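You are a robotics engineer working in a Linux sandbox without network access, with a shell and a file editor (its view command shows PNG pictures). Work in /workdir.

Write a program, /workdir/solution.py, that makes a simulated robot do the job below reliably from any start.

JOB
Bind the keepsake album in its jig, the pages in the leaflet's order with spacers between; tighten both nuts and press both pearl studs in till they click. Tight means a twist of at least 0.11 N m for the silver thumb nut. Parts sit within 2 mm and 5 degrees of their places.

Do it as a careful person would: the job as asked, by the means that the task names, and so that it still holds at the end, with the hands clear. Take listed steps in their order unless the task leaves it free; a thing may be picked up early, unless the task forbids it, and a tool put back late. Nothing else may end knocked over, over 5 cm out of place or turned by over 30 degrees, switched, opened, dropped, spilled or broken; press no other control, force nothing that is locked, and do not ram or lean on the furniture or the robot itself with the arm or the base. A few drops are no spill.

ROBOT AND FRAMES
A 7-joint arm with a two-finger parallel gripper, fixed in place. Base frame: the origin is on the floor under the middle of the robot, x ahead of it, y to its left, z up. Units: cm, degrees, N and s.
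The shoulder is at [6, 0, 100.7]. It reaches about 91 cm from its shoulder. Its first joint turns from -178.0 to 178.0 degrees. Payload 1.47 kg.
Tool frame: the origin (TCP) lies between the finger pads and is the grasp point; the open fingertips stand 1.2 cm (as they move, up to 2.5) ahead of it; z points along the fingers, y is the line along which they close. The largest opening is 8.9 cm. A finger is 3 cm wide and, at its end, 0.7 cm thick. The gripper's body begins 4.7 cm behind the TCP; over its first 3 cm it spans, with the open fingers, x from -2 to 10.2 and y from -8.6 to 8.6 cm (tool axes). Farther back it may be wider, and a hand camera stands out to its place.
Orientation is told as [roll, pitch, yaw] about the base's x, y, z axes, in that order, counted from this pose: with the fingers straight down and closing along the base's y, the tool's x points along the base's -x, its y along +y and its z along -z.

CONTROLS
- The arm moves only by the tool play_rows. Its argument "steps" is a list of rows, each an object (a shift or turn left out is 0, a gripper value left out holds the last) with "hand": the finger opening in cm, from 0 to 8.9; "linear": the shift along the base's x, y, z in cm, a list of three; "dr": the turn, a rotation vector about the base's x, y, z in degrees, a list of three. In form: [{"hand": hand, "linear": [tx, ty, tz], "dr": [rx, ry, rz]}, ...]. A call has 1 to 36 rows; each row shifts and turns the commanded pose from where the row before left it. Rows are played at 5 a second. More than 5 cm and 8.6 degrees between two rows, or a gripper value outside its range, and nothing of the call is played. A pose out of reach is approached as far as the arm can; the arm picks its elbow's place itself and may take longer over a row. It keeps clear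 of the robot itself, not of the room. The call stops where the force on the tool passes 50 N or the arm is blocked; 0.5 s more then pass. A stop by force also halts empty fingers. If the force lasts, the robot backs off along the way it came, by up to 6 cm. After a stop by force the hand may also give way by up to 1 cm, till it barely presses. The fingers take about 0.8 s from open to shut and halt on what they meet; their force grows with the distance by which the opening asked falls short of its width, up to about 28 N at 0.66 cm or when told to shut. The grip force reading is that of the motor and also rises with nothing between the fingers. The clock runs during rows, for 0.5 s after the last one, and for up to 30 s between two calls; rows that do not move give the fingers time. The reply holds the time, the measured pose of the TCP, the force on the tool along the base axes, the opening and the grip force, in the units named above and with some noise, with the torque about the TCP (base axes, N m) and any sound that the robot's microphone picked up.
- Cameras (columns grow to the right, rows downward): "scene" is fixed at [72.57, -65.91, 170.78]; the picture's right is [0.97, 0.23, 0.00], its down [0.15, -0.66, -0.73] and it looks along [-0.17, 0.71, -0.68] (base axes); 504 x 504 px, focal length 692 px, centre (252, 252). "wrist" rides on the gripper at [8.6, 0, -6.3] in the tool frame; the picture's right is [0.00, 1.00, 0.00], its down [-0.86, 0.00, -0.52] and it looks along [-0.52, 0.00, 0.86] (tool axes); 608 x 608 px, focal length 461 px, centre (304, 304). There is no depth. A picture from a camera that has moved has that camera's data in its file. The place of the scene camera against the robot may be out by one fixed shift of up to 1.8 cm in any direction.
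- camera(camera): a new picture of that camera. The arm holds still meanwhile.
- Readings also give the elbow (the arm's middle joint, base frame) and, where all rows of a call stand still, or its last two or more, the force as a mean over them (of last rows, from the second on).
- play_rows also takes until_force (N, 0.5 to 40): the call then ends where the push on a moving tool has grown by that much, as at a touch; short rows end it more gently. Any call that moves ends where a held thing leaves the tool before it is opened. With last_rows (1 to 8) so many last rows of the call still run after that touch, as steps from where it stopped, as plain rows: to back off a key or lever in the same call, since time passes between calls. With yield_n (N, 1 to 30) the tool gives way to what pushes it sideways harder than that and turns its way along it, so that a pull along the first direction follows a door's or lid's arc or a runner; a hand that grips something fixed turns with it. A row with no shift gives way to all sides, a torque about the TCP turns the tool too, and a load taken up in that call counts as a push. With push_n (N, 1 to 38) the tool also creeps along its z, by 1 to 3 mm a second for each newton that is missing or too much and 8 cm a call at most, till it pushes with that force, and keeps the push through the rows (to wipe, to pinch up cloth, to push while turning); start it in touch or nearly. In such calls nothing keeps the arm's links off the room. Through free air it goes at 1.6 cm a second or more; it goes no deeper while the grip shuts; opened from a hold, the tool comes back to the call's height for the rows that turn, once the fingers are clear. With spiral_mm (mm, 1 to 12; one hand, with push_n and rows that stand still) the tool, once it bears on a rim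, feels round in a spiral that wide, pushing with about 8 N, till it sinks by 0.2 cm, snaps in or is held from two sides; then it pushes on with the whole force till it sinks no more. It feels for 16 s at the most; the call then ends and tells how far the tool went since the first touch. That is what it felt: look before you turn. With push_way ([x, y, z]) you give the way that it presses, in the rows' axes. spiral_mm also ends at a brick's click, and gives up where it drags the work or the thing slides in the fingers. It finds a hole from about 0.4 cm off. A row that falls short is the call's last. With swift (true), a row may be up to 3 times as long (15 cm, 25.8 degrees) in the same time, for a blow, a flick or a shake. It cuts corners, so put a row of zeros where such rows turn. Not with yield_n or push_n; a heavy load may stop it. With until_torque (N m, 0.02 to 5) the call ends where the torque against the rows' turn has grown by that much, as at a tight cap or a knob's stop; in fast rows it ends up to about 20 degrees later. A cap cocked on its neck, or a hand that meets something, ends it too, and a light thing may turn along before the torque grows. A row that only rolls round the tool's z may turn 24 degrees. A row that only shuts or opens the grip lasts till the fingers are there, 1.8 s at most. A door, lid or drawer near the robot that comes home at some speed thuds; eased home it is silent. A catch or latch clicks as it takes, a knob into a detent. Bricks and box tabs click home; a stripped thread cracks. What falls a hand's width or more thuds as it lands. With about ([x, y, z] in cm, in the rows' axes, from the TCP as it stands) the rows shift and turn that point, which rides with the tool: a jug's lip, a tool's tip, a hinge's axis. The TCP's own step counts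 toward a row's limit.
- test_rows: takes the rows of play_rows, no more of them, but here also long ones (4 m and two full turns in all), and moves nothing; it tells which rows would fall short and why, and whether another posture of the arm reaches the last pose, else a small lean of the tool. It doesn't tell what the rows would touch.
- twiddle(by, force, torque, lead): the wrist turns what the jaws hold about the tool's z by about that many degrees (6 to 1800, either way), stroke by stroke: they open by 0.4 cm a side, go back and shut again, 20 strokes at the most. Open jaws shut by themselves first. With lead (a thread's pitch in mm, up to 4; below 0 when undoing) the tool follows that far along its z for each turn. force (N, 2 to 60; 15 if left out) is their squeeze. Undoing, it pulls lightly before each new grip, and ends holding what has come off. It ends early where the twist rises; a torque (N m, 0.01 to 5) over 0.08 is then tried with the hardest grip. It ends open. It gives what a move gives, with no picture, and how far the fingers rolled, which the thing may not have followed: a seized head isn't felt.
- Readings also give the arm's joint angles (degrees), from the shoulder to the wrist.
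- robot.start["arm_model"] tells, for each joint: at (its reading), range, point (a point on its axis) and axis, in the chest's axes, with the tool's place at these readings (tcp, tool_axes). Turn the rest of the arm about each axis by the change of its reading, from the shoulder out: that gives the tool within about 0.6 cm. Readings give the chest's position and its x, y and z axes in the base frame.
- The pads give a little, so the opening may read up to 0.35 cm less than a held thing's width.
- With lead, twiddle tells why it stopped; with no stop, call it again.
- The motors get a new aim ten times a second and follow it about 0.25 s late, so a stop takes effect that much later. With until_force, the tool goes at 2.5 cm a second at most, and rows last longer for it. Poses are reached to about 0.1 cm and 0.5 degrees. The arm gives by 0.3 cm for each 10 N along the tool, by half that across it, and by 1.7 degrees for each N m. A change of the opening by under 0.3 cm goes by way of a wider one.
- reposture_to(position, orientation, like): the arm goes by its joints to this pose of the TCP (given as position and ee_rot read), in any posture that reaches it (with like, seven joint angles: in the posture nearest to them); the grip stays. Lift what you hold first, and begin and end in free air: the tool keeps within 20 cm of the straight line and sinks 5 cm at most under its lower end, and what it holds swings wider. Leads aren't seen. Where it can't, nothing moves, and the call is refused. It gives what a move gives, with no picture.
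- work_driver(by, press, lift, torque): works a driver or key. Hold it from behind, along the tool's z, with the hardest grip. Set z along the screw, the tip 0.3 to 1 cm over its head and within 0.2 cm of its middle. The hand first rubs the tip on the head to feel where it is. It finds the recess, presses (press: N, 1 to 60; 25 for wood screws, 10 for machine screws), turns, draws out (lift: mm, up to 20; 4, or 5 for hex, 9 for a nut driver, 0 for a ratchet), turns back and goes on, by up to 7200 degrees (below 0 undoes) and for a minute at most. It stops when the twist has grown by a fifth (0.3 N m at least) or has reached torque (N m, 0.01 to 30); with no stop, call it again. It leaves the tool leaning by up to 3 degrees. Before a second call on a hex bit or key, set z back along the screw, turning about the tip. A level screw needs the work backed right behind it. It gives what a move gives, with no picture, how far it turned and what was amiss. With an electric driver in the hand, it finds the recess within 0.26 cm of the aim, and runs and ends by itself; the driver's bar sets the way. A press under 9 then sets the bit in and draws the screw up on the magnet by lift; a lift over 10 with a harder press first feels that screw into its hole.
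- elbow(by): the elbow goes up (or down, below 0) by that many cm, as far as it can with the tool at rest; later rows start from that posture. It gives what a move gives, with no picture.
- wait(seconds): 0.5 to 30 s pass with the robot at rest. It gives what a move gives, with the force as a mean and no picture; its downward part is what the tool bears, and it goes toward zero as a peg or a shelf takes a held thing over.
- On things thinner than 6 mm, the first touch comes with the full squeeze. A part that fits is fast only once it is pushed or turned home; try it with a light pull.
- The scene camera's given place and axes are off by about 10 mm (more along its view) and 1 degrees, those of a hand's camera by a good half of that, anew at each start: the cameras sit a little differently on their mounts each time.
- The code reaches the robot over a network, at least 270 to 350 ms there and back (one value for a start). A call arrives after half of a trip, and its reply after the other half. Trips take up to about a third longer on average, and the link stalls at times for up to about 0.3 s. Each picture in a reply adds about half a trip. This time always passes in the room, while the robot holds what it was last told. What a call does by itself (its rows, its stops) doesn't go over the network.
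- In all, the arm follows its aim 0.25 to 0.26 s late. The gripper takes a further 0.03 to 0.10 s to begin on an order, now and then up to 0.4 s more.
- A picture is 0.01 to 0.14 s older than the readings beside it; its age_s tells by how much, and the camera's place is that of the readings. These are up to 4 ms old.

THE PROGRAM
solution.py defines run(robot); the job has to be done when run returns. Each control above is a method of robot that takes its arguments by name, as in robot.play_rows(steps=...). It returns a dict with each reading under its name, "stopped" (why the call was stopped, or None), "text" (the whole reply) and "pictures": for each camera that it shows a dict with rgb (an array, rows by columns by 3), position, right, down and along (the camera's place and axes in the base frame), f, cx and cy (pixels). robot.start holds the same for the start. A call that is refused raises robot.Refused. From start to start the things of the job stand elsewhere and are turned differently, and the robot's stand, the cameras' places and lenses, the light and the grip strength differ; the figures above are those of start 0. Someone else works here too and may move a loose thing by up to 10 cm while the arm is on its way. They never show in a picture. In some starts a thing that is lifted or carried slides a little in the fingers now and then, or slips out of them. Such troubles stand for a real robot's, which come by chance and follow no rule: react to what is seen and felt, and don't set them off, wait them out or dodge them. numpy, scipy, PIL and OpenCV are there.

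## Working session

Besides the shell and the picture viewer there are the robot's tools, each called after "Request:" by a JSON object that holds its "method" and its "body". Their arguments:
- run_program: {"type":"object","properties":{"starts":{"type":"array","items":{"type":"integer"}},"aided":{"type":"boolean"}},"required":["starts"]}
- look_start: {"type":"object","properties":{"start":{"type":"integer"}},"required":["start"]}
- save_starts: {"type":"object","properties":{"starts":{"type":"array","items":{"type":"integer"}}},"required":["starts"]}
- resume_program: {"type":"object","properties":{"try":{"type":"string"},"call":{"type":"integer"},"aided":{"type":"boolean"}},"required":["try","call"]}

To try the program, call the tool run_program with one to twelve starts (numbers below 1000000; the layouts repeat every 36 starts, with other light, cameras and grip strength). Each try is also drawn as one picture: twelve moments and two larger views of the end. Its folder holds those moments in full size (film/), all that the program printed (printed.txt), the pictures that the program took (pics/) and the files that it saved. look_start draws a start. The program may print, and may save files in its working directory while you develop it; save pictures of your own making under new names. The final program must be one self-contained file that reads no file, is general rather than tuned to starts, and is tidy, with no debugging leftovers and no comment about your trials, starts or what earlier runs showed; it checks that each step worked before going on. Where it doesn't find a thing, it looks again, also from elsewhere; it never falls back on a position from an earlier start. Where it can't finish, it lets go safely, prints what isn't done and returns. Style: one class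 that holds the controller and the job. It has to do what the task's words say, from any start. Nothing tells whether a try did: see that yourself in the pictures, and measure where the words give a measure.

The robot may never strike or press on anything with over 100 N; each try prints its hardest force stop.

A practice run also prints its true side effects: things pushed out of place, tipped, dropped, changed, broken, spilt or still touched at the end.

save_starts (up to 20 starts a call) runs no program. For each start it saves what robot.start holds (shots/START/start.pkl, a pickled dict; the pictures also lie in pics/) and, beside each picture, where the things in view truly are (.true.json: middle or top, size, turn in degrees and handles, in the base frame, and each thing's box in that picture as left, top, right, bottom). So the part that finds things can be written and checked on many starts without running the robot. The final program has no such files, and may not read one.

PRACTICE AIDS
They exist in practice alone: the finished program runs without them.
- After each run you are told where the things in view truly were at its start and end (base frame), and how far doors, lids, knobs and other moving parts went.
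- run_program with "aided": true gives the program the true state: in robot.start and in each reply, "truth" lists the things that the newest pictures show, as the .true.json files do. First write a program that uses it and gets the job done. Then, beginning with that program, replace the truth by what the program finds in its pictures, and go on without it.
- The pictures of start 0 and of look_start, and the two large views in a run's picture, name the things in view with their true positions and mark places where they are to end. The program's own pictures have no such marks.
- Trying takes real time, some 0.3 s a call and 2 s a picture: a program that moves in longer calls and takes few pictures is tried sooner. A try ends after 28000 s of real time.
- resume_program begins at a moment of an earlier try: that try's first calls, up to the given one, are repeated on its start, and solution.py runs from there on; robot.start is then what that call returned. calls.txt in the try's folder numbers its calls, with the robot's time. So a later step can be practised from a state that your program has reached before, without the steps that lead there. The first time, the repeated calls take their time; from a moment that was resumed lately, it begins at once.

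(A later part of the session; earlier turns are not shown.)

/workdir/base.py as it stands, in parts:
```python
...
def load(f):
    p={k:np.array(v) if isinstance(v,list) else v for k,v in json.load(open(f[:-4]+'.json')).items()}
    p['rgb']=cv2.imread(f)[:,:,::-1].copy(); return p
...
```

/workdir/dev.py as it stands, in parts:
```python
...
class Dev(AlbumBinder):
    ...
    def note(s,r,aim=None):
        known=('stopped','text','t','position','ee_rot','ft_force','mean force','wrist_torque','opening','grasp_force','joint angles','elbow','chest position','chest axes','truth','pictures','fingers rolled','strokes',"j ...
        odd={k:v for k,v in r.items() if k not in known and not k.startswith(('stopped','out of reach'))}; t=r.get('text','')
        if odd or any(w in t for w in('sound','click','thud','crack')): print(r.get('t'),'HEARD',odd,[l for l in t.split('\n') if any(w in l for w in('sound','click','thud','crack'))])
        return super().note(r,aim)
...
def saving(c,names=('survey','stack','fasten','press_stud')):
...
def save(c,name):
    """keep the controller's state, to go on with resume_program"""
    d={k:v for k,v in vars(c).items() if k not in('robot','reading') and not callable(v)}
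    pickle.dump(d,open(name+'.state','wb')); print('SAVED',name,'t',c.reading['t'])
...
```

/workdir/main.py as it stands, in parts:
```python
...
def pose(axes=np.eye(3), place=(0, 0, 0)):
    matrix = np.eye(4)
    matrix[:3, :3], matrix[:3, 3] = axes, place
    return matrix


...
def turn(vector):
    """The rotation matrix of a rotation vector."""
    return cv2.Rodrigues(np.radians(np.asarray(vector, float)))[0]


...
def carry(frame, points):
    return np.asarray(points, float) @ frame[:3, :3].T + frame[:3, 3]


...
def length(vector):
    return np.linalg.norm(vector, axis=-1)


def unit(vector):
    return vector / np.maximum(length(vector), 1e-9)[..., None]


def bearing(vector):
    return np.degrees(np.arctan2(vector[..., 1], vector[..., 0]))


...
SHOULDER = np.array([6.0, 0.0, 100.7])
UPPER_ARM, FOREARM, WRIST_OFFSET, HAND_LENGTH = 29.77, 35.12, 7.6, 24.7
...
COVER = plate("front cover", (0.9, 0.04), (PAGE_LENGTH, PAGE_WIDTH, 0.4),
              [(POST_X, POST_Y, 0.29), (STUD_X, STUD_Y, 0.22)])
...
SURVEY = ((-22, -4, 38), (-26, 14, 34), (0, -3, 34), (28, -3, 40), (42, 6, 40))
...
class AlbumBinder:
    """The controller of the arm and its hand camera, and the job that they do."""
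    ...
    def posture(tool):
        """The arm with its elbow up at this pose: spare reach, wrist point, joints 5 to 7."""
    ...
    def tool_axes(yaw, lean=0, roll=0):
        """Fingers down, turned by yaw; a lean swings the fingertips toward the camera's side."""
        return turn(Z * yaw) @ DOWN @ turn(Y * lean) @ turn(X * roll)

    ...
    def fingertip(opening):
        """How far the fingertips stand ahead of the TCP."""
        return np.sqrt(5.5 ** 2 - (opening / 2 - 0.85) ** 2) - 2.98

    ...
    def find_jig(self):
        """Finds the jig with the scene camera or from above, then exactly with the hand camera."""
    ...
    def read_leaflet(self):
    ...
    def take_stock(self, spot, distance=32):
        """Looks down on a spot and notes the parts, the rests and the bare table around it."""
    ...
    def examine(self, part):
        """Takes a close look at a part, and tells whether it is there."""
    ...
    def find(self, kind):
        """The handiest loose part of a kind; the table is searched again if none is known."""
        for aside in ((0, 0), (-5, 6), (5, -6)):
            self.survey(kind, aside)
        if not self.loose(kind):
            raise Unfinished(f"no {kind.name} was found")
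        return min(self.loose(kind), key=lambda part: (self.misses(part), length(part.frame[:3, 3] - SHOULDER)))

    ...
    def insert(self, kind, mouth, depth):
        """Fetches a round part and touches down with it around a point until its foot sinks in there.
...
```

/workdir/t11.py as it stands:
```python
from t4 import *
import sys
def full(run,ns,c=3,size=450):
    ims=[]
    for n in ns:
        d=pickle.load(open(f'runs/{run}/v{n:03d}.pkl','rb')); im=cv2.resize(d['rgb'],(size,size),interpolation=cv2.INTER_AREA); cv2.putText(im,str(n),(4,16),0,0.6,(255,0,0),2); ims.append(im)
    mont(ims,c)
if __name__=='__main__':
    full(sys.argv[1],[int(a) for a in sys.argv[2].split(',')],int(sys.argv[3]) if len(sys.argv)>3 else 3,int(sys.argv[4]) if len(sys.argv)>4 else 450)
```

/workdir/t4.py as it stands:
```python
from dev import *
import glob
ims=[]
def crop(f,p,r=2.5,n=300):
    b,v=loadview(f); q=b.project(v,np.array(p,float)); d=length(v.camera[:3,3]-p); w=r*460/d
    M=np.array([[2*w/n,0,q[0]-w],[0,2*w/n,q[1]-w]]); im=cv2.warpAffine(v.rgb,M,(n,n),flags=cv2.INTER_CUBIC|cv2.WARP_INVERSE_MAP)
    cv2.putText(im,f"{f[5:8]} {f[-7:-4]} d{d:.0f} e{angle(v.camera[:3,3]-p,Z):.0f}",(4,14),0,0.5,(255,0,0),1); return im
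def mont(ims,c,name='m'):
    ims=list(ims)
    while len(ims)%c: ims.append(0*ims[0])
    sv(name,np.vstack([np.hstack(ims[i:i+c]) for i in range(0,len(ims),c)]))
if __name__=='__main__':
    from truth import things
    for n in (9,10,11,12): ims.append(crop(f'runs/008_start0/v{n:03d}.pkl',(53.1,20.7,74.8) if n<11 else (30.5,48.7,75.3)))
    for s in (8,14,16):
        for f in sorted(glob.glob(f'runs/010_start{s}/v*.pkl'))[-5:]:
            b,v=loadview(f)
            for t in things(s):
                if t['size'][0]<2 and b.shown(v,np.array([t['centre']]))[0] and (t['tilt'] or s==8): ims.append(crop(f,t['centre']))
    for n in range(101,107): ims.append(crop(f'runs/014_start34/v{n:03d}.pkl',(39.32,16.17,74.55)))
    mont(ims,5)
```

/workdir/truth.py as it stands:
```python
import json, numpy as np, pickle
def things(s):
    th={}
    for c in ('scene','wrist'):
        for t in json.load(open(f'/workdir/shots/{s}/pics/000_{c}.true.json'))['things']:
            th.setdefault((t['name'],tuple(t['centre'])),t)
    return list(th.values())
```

Request:
{"method": "run_program", "body": {"starts": [0,28,30], "aided": true}}

```text
start 0: the program ran to its end; ended at 131 s after 61 calls; force stops 0; side effects: none; picture: runs/031_start0/film.png
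truly, at the start (base frame, cm): spacer strip middle [33.7, 38.4, 75.8], turned -45.0 degrees; pink page middle [77.6, 9.2, 75.9], turned -46.0 degrees; spacer strip middle [36.6, 41.2, 75.8], turned -45.0 degrees; yellow page middle [74.1, 24.7, 75.9], turned -46.0 degrees; spacer strip middle [39.4, 44.0, 75.8], turned -45.0 degrees; green page middle [71.6, 3.5, 75.9], turned -46.0 degrees; spacer strip middle [42.3, 46.8, 75.8], turned -45.0 degrees; blue page middle [68.2, 19.0, 75.9], turned -46.0 degrees; spacer strip middle [45.1, 49.7, 75.8], turned -45.0 degrees; purple page middle [62.3, 13.3, 75.9], turned -46.0 degrees; spacer strip middle [48.0, 52.5, 75.8], turned -45.0 degrees; front cover middle [88.8, 16.9, 75.3], turned -71.0 degrees; silver thumb nut middle [30.5, 48.7, 75.3], turned 90.0 degrees; pearl stud middle [53.1, 20.7, 74.8], turned -13.0 degrees; silver thumb nut middle [34.7, 54.0, 75.3], turned 35.0 degrees; spacer rest middle [38.7, 47.6, 74.8], turned -45.0 degrees
truly, at the end (base frame, cm): spacer strip middle [33.7, 38.4, 75.8], turned -45.0 degrees; pink page middle [77.5, 9.1, 75.9], turned -47.0 degrees; yellow page middle [74.1, 24.6, 75.9], turned -47.0 degrees; green page middle [71.6, 3.5, 75.9], turned -47.0 degrees; blue page middle [68.2, 19.0, 75.9], turned -47.0 degrees; purple page middle [62.2, 13.3, 75.9], turned -47.0 degrees; spacer strip middle [48.0, 52.5, 75.8], turned -45.0 degrees; front cover middle [88.9, 16.5, 75.3], turned -75.0 degrees; pearl stud middle [53.1, 20.7, 74.8], turned -13.0 degrees; page rest middle [72.9, 14.0, 74.8], turned -47.0 degrees; pencil case middle [102.5, 23.1, 77.0], turned -51.0 degrees; album leaflet middle [72.4, 47.7, 87.3], turned -45.0 degrees; back cover middle [55.9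, 35.8, 77.2], turned -45.0 degrees
 [-175.0, 175.0], [-95.0, 178.0], [-175.0, 175.0]], 'point': [[6.0, 0.0, 0.0], [6.0, 0.0, 0.0], [-0.39, -12.55, 25.69], [1.64, -8.42, 28.22], [16.99, 22.58, 22.15], [16.99, 22.58, 22.15], [20.37, 29.37, 12.44]], 'axis': [[0.0, 0.0, 1.0], [-0.8913, 0.4535, 0.0], [-0.218, -0.4284, 0.8769], [-0.8965, 0.4429, -0.0065], [0.4109, 0.826, -0.3858], [-0.8954, 0.4452, -0.0004], [-0.0003, -0.0014, -1.0]], 'slides': [False, False, False, False, False, False, False], 'tcp': [20.37, 29.35, -2.54], 'tool_axes': [[-1.0, -0.0001, 0.0003], [-0.0001, 1.0, -0.0014], [-0.0003, -0.0014, -1.0]]}} []
38 v8 calibrate: True [55.78 35.71 73.99] yaw -45.1 tilt [0. 0.] mount [ 0.    0.69 -0.92] [-0.06  0.2   0.48]
46 v9 read_leaflet: ['pink', 'yellow', 'green', 'blue', 'purple']
{'page rest': '[27.42 -3.1   0.4 ] yaw -1.4 tilt [0. 0.]'}
68 v12 examine: True front cover [36.66 10.14  1.45] yaw -26.2 tilt [ -0.8 -11.3]
30 -0.9688108409816749 1.438097710172915
38 1.409754264341565 1.4283480331670138
46 3.1620579286309862 1.3925499212511525
52 -3.87718466608122 1.346835019340599
58 -1.530021792773411 1.283688588435453
go True
79 v13 ease_to: stopped at [0.03 0.02 0.12] F [0.5, -0.9, 0.7] stopped in row 6: the force on the tool 
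touch True 0.12197554795031351
[36.36  8.71  4.51] [-1.35  4.17  5.  ] joints allow a turn about the tool's z of: [200.0, -190.0]
[36.3   7.21  4.55] [-0.92  2.76  5.4 ] joints allow a turn about the tool's z of: [210.0, -200.0]
[36.53  5.28  3.71] [-0.21  0.21  0.2 ] joints allow a turn about the tool's z of: [210.0, -200.0]
91 v15 lose: front cover was [36.66 10.14  1.45] now [[36.9, 10.1, 1.4]]
99 v16 examine: True front cover [36.81 10.1   1.43] yaw -28.8 tilt [ -0.1 -11.8]
30 -1.022184288817698 1.4011139618126744
38 1.355846374378686 1.391744273736835
46 3.1076802371364707 1.357013841990133
52 -3.929822139629607 1.3125825100583715
58 -1.5830618535619436 1.2511522511239228
go True
109 v17 ease_to: stopped at [ 0.1  -0.01  0.16] F [0.8, 0.7, 1.3] stopped in row 5: the force on the tool 
touch True 0.15836923023300642
[36.62  8.66  4.51] [-2.13  4.24  5.6 ] joints allow a turn about the tool's z of: [200.0, -190.0]
[36.63  7.03  4.61] [-1.56  2.97  4.6 ] joints allow a turn about the tool's z of: [210.0, -200.0]
[36.79  5.14  3.84] [ 0.49  0.78 -0.5 ] joints allow a turn about the tool's z of: [210.0, -200.0]
122 v19 lose: front cover was [36.81 10.1   1.43] now [[37.0, 9.9, 1.4]]
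130 v20 examine: True front cover [36.97  9.94  1.47] yaw -30.5 tilt [  0.  -11.9]

start 28: the program ran to its end; ended at 122 s after 61 calls; force stops 0; side effects: none; picture: runs/031_start28/film.png
truly, at the start (base frame, cm): spacer strip middle [33.8, 24.8, 75.8], turned -46.0 degrees; pink page middle [75.0, -6.2, 75.9], turned -47.0 degrees; spacer strip middle [36.7, 27.6, 75.8], turned -46.0 degrees; yellow page middle [71.7, 9.3, 75.9], turned -47.0 degrees; spacer strip middle [39.6, 30.4, 75.8], turned -46.0 degrees; green page middle [69.7, -13.1, 75.9], turned 147.0 degrees; spacer strip middle [42.5, 33.1, 75.8], turned -46.0 degrees; blue page middle [65.7, 3.7, 75.9], turned -47.0 degrees; spacer strip middle [45.4, 35.9, 75.8], turned -46.0 degrees; purple page middle [57.5, 1.0, 75.9], turned 148.0 degrees; spacer strip middle [48.3, 38.7, 75.8], turned -46.0 degrees; front cover middle [89.3, 1.3, 74.2], turned -72.0 degrees; silver thumb nut middle [43.3, 20.0, 74.5], turned -3.0 degrees; pearl stud middle [50.2, 50.6, 74.8], turned 136.0 degrees; pearl stud middle [39.4, 17.3, 74.8], turned 69.0 degrees; spacer rest middle [38.9, 34.0, 74.8], turned -46.0 degrees
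truly, at the end (base frame, cm): spacer strip middle [33.8, 24.8, 75.8], turned -46.0 degrees; pink page middle [73.9, -7.0, 75.9], turned -50.0 degrees; yellow page middle [71.4, 8.6, 75.9], turned -50.0 degrees; green page middle [68.2, -13.6, 75.9], turned 144.0 degrees; spacer strip middle [42.5, 33.1, 75.8], turned -46.0 degrees; blue page middle [65.1, 3.3, 75.9], turned -50.0 degrees; spacer strip middle [45.4, 35.9, 75.8], turned -46.0 degrees; purple page middle [56.9, 1.1, 75.9], turned 145.0 degrees; spacer strip middle [48.3, 38.7, 75.8], turned -46.0 degrees; front cover middle [88.0, -0.2, 74.2], turned -66.0 degrees; pearl stud middle [50.2, 50.6, 74.8], turned 136.0 degrees; pearl stud middle [39.4, 17.3, 74.8], turned 69.0 degrees; page rest middle [69.5, -1.9, 74.8], turned -50.0 degrees; pencil case middle [102.5, 8.9, 77.0], turned -51.0 degrees; album leaflet middle [72.1, 33.7, 87.3], turned -45.0 degrees; back cover middle [55.9, 21.6, 77.2], turned -45.0 degrees
5.0, 175.0], [-3.0, 181.0], [-175.0, 175.0], [-95.0, 178.0], [-175.0, 175.0]], 'point': [[6.0, 0.0, 0.0], [6.0, 0.0, 0.0], [-0.59, -14.35, 24.68], [3.32, -11.88, 27.16], [30.52, 9.94, 31.31], [30.52, 9.94, 31.31], [36.16, 15.03, 21.61]], 'axis': [[0.0, 0.0, 1.0], [-0.9088, 0.4173, 0.0], [-0.2249, -0.4898, 0.8423], [-0.6282, 0.7337, 0.259], [0.739, 0.6667, -0.0964], [-0.6699, 0.7425, 0.0], [0.0, 0.0, -1.0]], 'slides': [False, False, False, False, False, False, False], 'tcp': [36.16, 15.03, 6.63], 'tool_axes': [[-1.0, -0.0002, 0.0], [-0.0002, 1.0, 0.0], [0.0, 0.0, -1.0]]}} []
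32 v9 calibrate: True [55.78 21.58 73.98] yaw -44.9 tilt [0. 0.] mount [-0.07 -0.45  0.22] [ 0.38 -1.01 -0.03]
44 v10 read_leaflet: ['pink', 'yellow', 'green', 'blue', 'purple']
{'page rest': '[26.38 -6.05  0.4 ] yaw -1.5 tilt [0. 0.]'}
66 v13 examine: True front cover [38.02  9.36  0.37] yaw -26.5 tilt [-0.6  0.2]
30 0.17288180872071734 0.36687081926645426
38 2.492382019209529 0.3668708192664436
46 4.17281250173459 0.3668708192664578
52 -2.672904304937944 0.36687081926645604
58 -0.3581067005796257 0.3668708192664516
go True
76 v14 ease_to: stopped at [-0.02  0.14  0.06] F [0.9, -0.3, 0.9] stopped in row 6: the force on the tool 
touch True 0.06151757625137577
[37.74  7.99  3.27] [0.29 3.25 4.6 ] joints allow a turn about the tool's z of: [210.0, -200.0]
[37.73  6.6   3.24] [-1.34  2.34  5.3 ] joints allow a turn about the tool's z of: [210.0, -200.0]
[37.75  5.    3.11] [0.22 2.47 4.  ] joints allow a turn about the tool's z of: [220.0, -200.0]
87 v16 lose: front cover was [38.02  9.36  0.37] now [[38.0, 8.8, 0.3]]
93 v17 examine: True front cover [38.13  8.86  0.34] yaw -23.9 tilt [-0.9  0.5]
30 0.45042105301308766 0.33882852867350444
38 2.7669490794960083 0.3388285286734938
46 4.443099816877421 0.338828528673508
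52 -2.392846474059766 0.3388285286735062
58 -0.07926934235302951 0.33882852867350177
go True
103 v18 ease_to: stopped at [ 0.07 -0.03  0.07] F [-0.2, -0.8, 0.3] stopped in row 6: the force on the tool 
touch True 0.06955986684432958
[37.91  7.31  3.27] [-0.14  1.41  5.2 ] joints allow a turn about the tool's z of: [210.0, -200.0]
[37.89  5.9   3.25] [-0.35  3.18  4.7 ] joints allow a turn about the tool's z of: [210.0, -200.0]
[37.87  4.49  3.25] [-0.84  3.54  5.5 ] joints allow a turn about the tool's z of: [220.0, -200.0]
114 v20 lose: front cover was [38.13  8.86  0.34] now [[38.1, 7.3, 0.3]]
121 v21 examine: True front cover [38.24  7.34  0.35] yaw -20.9 tilt [-0.7  0.1]

start 30: the program ran to its end; ended at 125 s after 59 calls; force stops 0; side effects: none; picture: runs/031_start30/film.png
truly, at the start (base frame, cm): spacer strip middle [34.5, 24.2, 75.8], turned -44.0 degrees; pink page middle [77.2, -6.5, 75.9], turned -47.0 degrees; spacer strip middle [37.3, 27.0, 75.8], turned -44.0 degrees; yellow page middle [73.9, 9.1, 75.9], turned -47.0 degrees; spacer strip middle [40.1, 29.9, 75.8], turned -44.0 degrees; green page middle [71.2, -12.1, 75.9], turned -47.0 degrees; spacer strip middle [42.9, 32.7, 75.8], turned -44.0 degrees; blue page middle [67.9, 3.5, 75.9], turned -47.0 degrees; spacer strip middle [45.7, 35.6, 75.8], turned -44.0 degrees; purple page middle [57.8, -0.1, 75.9], turned -13.0 degrees; spacer strip middle [48.5, 38.4, 75.8], turned -44.0 degrees; front cover middle [91.3, -1.1, 75.0], turned 96.0 degrees; silver thumb nut middle [37.0, 48.1, 74.5], turned 27.0 degrees; pearl stud middle [27.1, 39.0, 74.8], turned 0.0 degrees; silver thumb nut middle [36.1, 40.2, 75.3], turned 14.0 degrees; pearl stud middle [63.2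, 23.6, 74.8], turned 88.0 degrees
truly, at the end (base frame, cm): spacer strip middle [34.5, 24.2, 75.8], turned -44.0 degrees; pink page middle [76.4, -7.0, 75.9], turned -48.0 degrees; spacer strip middle [37.3, 27.0, 75.8], turned -44.0 degrees; yellow page middle [73.6, 8.6, 75.9], turned -49.0 degrees; spacer strip middle [40.1, 29.9, 75.8], turned -44.0 degrees; green page middle [70.4, -12.4, 75.9], turned -48.0 degrees; spacer strip middle [42.9, 32.7, 75.8], turned -44.0 degrees; blue page middle [67.5, 3.2, 75.9], turned -49.0 degrees; spacer strip middle [45.7, 35.6, 75.8], turned -44.0 degrees; purple page middle [57.2, 0.0, 75.9], turned -15.0 degrees; spacer strip middle [48.5, 38.4, 75.8], turned -44.0 degrees; front cover middle [90.7, -1.4, 74.2], turned 131.0 degrees; silver thumb nut middle [37.0, 48.1, 74.5], turned 27.0 degrees; pearl stud middle [27.1, 39.0, 74.8], turned 0.0 degrees; silver thumb nut middle [36.1, 40.2, 75.3], turned 14.0 degrees; pearl stud middle [63.2, 23.6, 74.8], turned 88.0 degrees
-141.55], 'range': [[-175.0, 175.0], [-116.0, 118.0], [-175.0, 175.0], [-3.0, 181.0], [-175.0, 175.0], [-95.0, 178.0], [-175.0, 175.0]], 'point': [[6.0, 0.0, 0.0], [6.0, 0.0, 0.0], [-1.22, -16.0, 23.46], [2.95, -14.11, 26.03], [31.87, 5.43, 29.84], [31.87, 5.43, 29.84], [37.82, 10.16, 20.14]], 'axis': [[0.0, 0.0, 1.0], [-0.9115, 0.4113, 0.0], [-0.2464, -0.5461, 0.8007], [-0.5563, 0.7562, 0.3446], [0.7792, 0.6188, -0.1001], [-0.6219, 0.7831, 0.0001], [-0.0001, 0.0, -1.0]], 'slides': [False, False, False, False, False, False, False], 'tcp': [37.82, 10.16, 5.16], 'tool_axes': [[-1.0, -0.0001, 0.0001], [-0.0001, 1.0, 0.0], [-0.0001, 0.0, -1.0]]}} []
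29 v9 calibrate: True [55.79 21.58 73.98] yaw -45.0 tilt [0. 0.] mount [0.01 0.01 0.26] [-0.05 -0.29  0.42]
42 v10 read_leaflet: ['pink', 'yellow', 'green', 'blue', 'purple']
{'page rest': '[28.19 -4.37  0.4 ] yaw -1.9 tilt [0. 0.]'}
62 v13 examine: True front cover [41.23  9.15  1.14] yaw 140.9 tilt [17.5  0.2]
30 -1.8683930500310169 1.1444257552849155
38 0.4994712258776417 1.1444257552849049
46 2.2418678298835033 1.144425755284919
52 -4.762493930469745 1.0148144340710203
58 -2.423095729791072 0.7961343403410055
62 v13 follow: FAILED path None None [  3.  60. -13.  53.  30.  41. -34.]
go False
touch False -0.6040848983492992
[40.27  7.05  3.12] [0.85 4.53 5.  ] joints allow a turn about the tool's z of: [280.0, -270.0]
[40.29  5.34  2.58] [-0.07  2.19  2.6 ] joints allow a turn about the tool's z of: [330.0, -320.0]
[40.29  3.78  2.35] [-0.99  0.99  2.  ] joints allow a turn about the tool's z of: [350.0, -350.0]
87 v16 lose: front cover was [41.23  9.15  1.14] now [[40.9, 9.5, 0.3]]
94 v17 examine: True front cover [40.88  9.44  0.33] yaw 176.2 tilt [ 0.  -0.3]
30 -1.884610411984184 0.3335190540646824
38 0.44497605374898797 0.33351905406467175
46 2.143059977506674 0.33351905406468596
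52 -4.736007464718 0.3335190540646842
58 -2.4189998899388314 0.08421451369136967
94 v17 follow: FAILED path None None [  4.  60. -14.  53.  32.  40. -34.]
go False
touch False -0.5731781971290673
[39.96  7.14  2.28] [0.28 2.97 5.2 ] joints allow a turn about the tool's z of: [280.0, -280.0]
[40.01  5.62  2.29] [-0.56  1.56  5.1 ] joints allow a turn about the tool's z of: [330.0, -320.0]
[40.01  4.17  2.28] [0.43 2.55 4.4 ] joints allow a turn about the tool's z of: [350.0, -340.0]
117 v20 lose: front cover was [40.88  9.44  0.33] now [[41.1, 8.5, 0.3]]
124 v21 examine: True front cover [40.99  8.44  0.33] yaw 176.7 tilt [-0.3 -1.3]
```

```bash
cd /workdir && sed -i "s/'pictures','fingers rolled'/'pictures','arm_model','fingers rolled'/" dev.py && cat > t18.py <<'E'
from dev import *
from truth import things
JJ=pickle.load(open('JJ.pkl','rb')); b=AlbumBinder(Record(start=dict(ee_rot=[0,0,0],position=[0,0,0],opening=8,stopped=None)))
def bound(T):
    along=T[:3,2]; heel=T[:3,3]-HAND_LENGTH*along; d=SHOULDER-heel; back=unit(d-(d@along)*along)
    return UPPER_ARM+FOREARM-length(heel+WRIST_OFFSET*back-SHOULDER)
for s in (0,1,2,3,18,25,28,30,35,26,19,10,4):
    t=[t for t in things(s) if t['name']=='front cover'][0]; c=np.array(t['centre']); rad=bearing(c-SHOULDER); off=(t['yaw']-rad+90)%180-90
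    o=f"{s:2d} r{length((c-SHOULDER)[:2]):.1f} off {off:4.0f} tilt {t['tilt']:2} "
    for skew in (0,10,20,30,40,45):
        best=(-99,0,0)
        for lean in (0,10,20,30,38,46,54):
            for sg in (1,-1):
                d=rad+off-sg*skew; e=turn(Z*(rad+off))@X
                if abs(d-rad)>100: continue
                A=b.tool_axes(d+180,lean); 
                for sh in (0,1,2,3.5):
                    if sh>5.5-2.6*np.tan(np.radians(skew))-0.8: continue
                    low=c-e*sh+0*Z; T=pose(A,low-A@(-1.48,0,b.fingertip(7))); arm=b.posture(T)
                    best=max(best,(bound(T),lean,arm.spare))
        o+=f"| {skew}: {best[0]:4.1f}({best[2]:4.1f}) L{best[1]:2d} "
    print(o)
for lean in (30,38,46,50,54,58,62):
    A=b.tool_axes(180,lean); T=pose(A,np.array([94,0,74.15])-A@(-1.48,0,b.fingertip(0))); print(lean,bound(T),b.posture(T).spare)
E
python3 t18.py; python3 t11.py 031_start0 12,14,15 3 450; cp v/m.png v/m0.png; python3 t11.py 031_start28 13,15,16 3 450; cp v/m.png v/m1.png;  python3 t11.py 031_start30 13,14,15 3 450; python3 -c "
import cv2,numpy as np
cv2.imwrite('v/m.png',np.vstack([cv2.imread(f'v/{n}.png') for n in ('m0','m1','m')]))"
```

```text
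 0 r84.5 off  -83 tilt 11 | 0: -11.3(-11.3) L20 | 10: -8.7(-8.8) L46 | 20: -5.5(-5.6) L54 | 30: -2.5(-2.7) L54 | 40: -0.1(-0.3) L54 | 45:  0.9( 0.4) L54 
 1 r81.1 off   71 tilt 32 | 0: -4.7(-4.8) L46 | 10: -1.5(-1.6) L54 | 20:  1.5( 1.0) L54 | 30:  3.9( 2.8) L54 | 40:  5.7( 3.9) L54 | 45:  6.4( 4.0) L54 
 2 r83.7 off  -70 tilt 10 | 0: -7.0(-7.1) L46 | 10: -3.8(-3.9) L54 | 20: -0.9(-1.0) L54 | 30:  1.3( 0.8) L54 | 40:  3.1( 1.8) L54 | 45:  3.7( 1.9) L54 
 3 r80.9 off  -66 tilt  0 | 0: -2.8(-3.0) L54 | 10:  0.3( 0.1) L54 | 20:  3.1( 2.3) L54 | 30:  4.9( 3.5) L54 | 40:  6.4( 3.9) L54 | 45:  6.9( 3.5) L54 
18 r80.3 off  -82 tilt 15 | 0: -7.0(-7.1) L20 | 10: -4.4(-4.5) L46 | 20: -1.2(-1.3) L54 | 30:  1.8( 1.2) L54 | 40:  4.2( 3.1) L54 | 45:  5.2( 3.7) L54 
25 r81.3 off   76 tilt 26 | 0: -6.5(-6.6) L38 | 10: -3.5(-3.7) L54 | 20: -0.4(-0.5) L54 | 30:  2.3( 1.6) L54 | 40:  4.5( 3.2) L54 | 45:  5.3( 3.6) L54 
28 r83.3 off  -73 tilt  0 | 0: -7.5(-7.6) L38 | 10: -4.4(-4.5) L54 | 20: -1.3(-1.5) L54 | 30:  1.1( 0.6) L54 | 40:  3.0( 1.8) L54 | 45:  3.7( 2.1) L54 
30 r85.3 off  -83 tilt 18 | 0: -12.2(-12.2) L20 | 10: -9.7(-9.8) L46 | 20: -6.5(-6.6) L54 | 30: -3.6(-3.7) L54 | 40: -1.1(-1.2) L54 | 45: -0.1(-0.2) L54 
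35 r80.9 off  -84 tilt  6 | 0: -8.0(-8.0) L20 | 10: -5.7(-5.8) L46 | 20: -2.5(-2.6) L54 | 30:  0.5( 0.2) L54 | 40:  3.0( 2.2) L54 | 45:  4.1( 2.9) L54 
26 r80.3 off  -56 tilt  0 | 0:  1.7( 1.2) L54 | 10:  4.4( 3.4) L54 | 20:  6.6( 4.8) L54 | 30:  7.4( 4.6) L54 | 40:  8.2( 3.3) L54 | 45:  8.4( 2.3) L54 
19 r83.9 off  -42 tilt 11 | 0:  2.8( 2.0) L54 | 10:  4.7( 3.1) L54 | 20:  5.9( 3.0) L54 | 30:  5.5( 0.0) L54 | 40:  5.7(-1.3) L54 | 45:  5.7(-1.4) L54 
10 r85.9 off   41 tilt 12 | 0:  1.0( 0.5) L54 | 10:  2.8( 1.7) L54 | 20:  4.0( 1.6) L54 | 30:  3.6(-1.1) L54 | 40:  3.7(-3.3) L54 | 45:  3.7(-3.2) L54 
 4 r80.4 off   57 tilt 24 | 0:  1.5( 1.1) L54 | 10:  4.3( 3.3) L54 | 20:  6.6( 4.9) L54 | 30:  7.5( 4.8) L54 | 40:  8.3( 3.5) L54 | 45:  8.5( 2.4) L54 
30 -4.50107400297442 -4.50107400297442
38 -2.1657204934540886 -2.1657204934540886
46 -0.45392215794994684 -0.45392215794994684
50 0.14077405058834813 0.14077405058834813
54 0.5502144368544606 0.5502144368544748
58 0.768842030175648 -5.0362349601211065
62 0.7936368574266766 -3.6419008325403865
```

View /workdir/v/m.png

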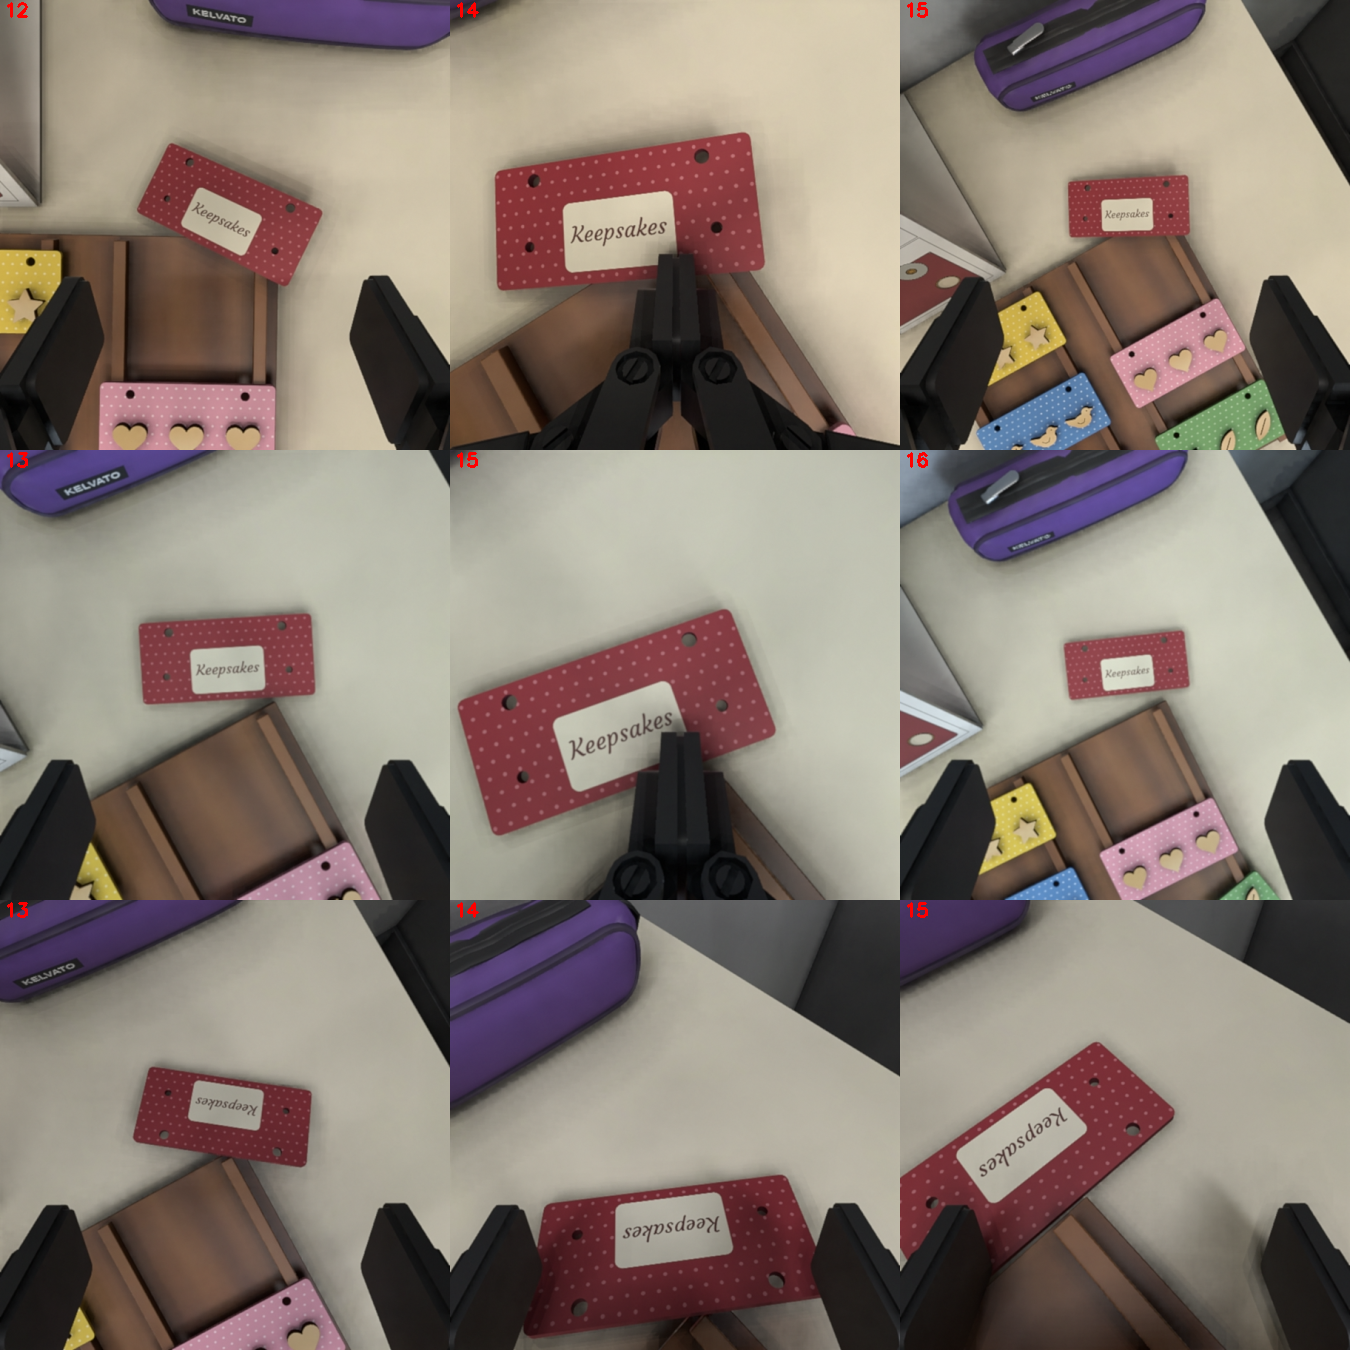

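```bash
cd /workdir && cat > solution.py <<'E'
import sys; sys.path.insert(0,'/workdir')
from dev import *
def run(robot):
    c=Dev(robot); c.verbose=False; saving(c,())
    c.find_jig(); c.read_leaflet(); J=c.jig
    for x,y,d in SURVEY[3:]: c.take_stock(carry(J,(x,y,0)),d)
    part=c.find(COVER); c.examine(part); save(c,'far')
E
```

```text
(no output)
```

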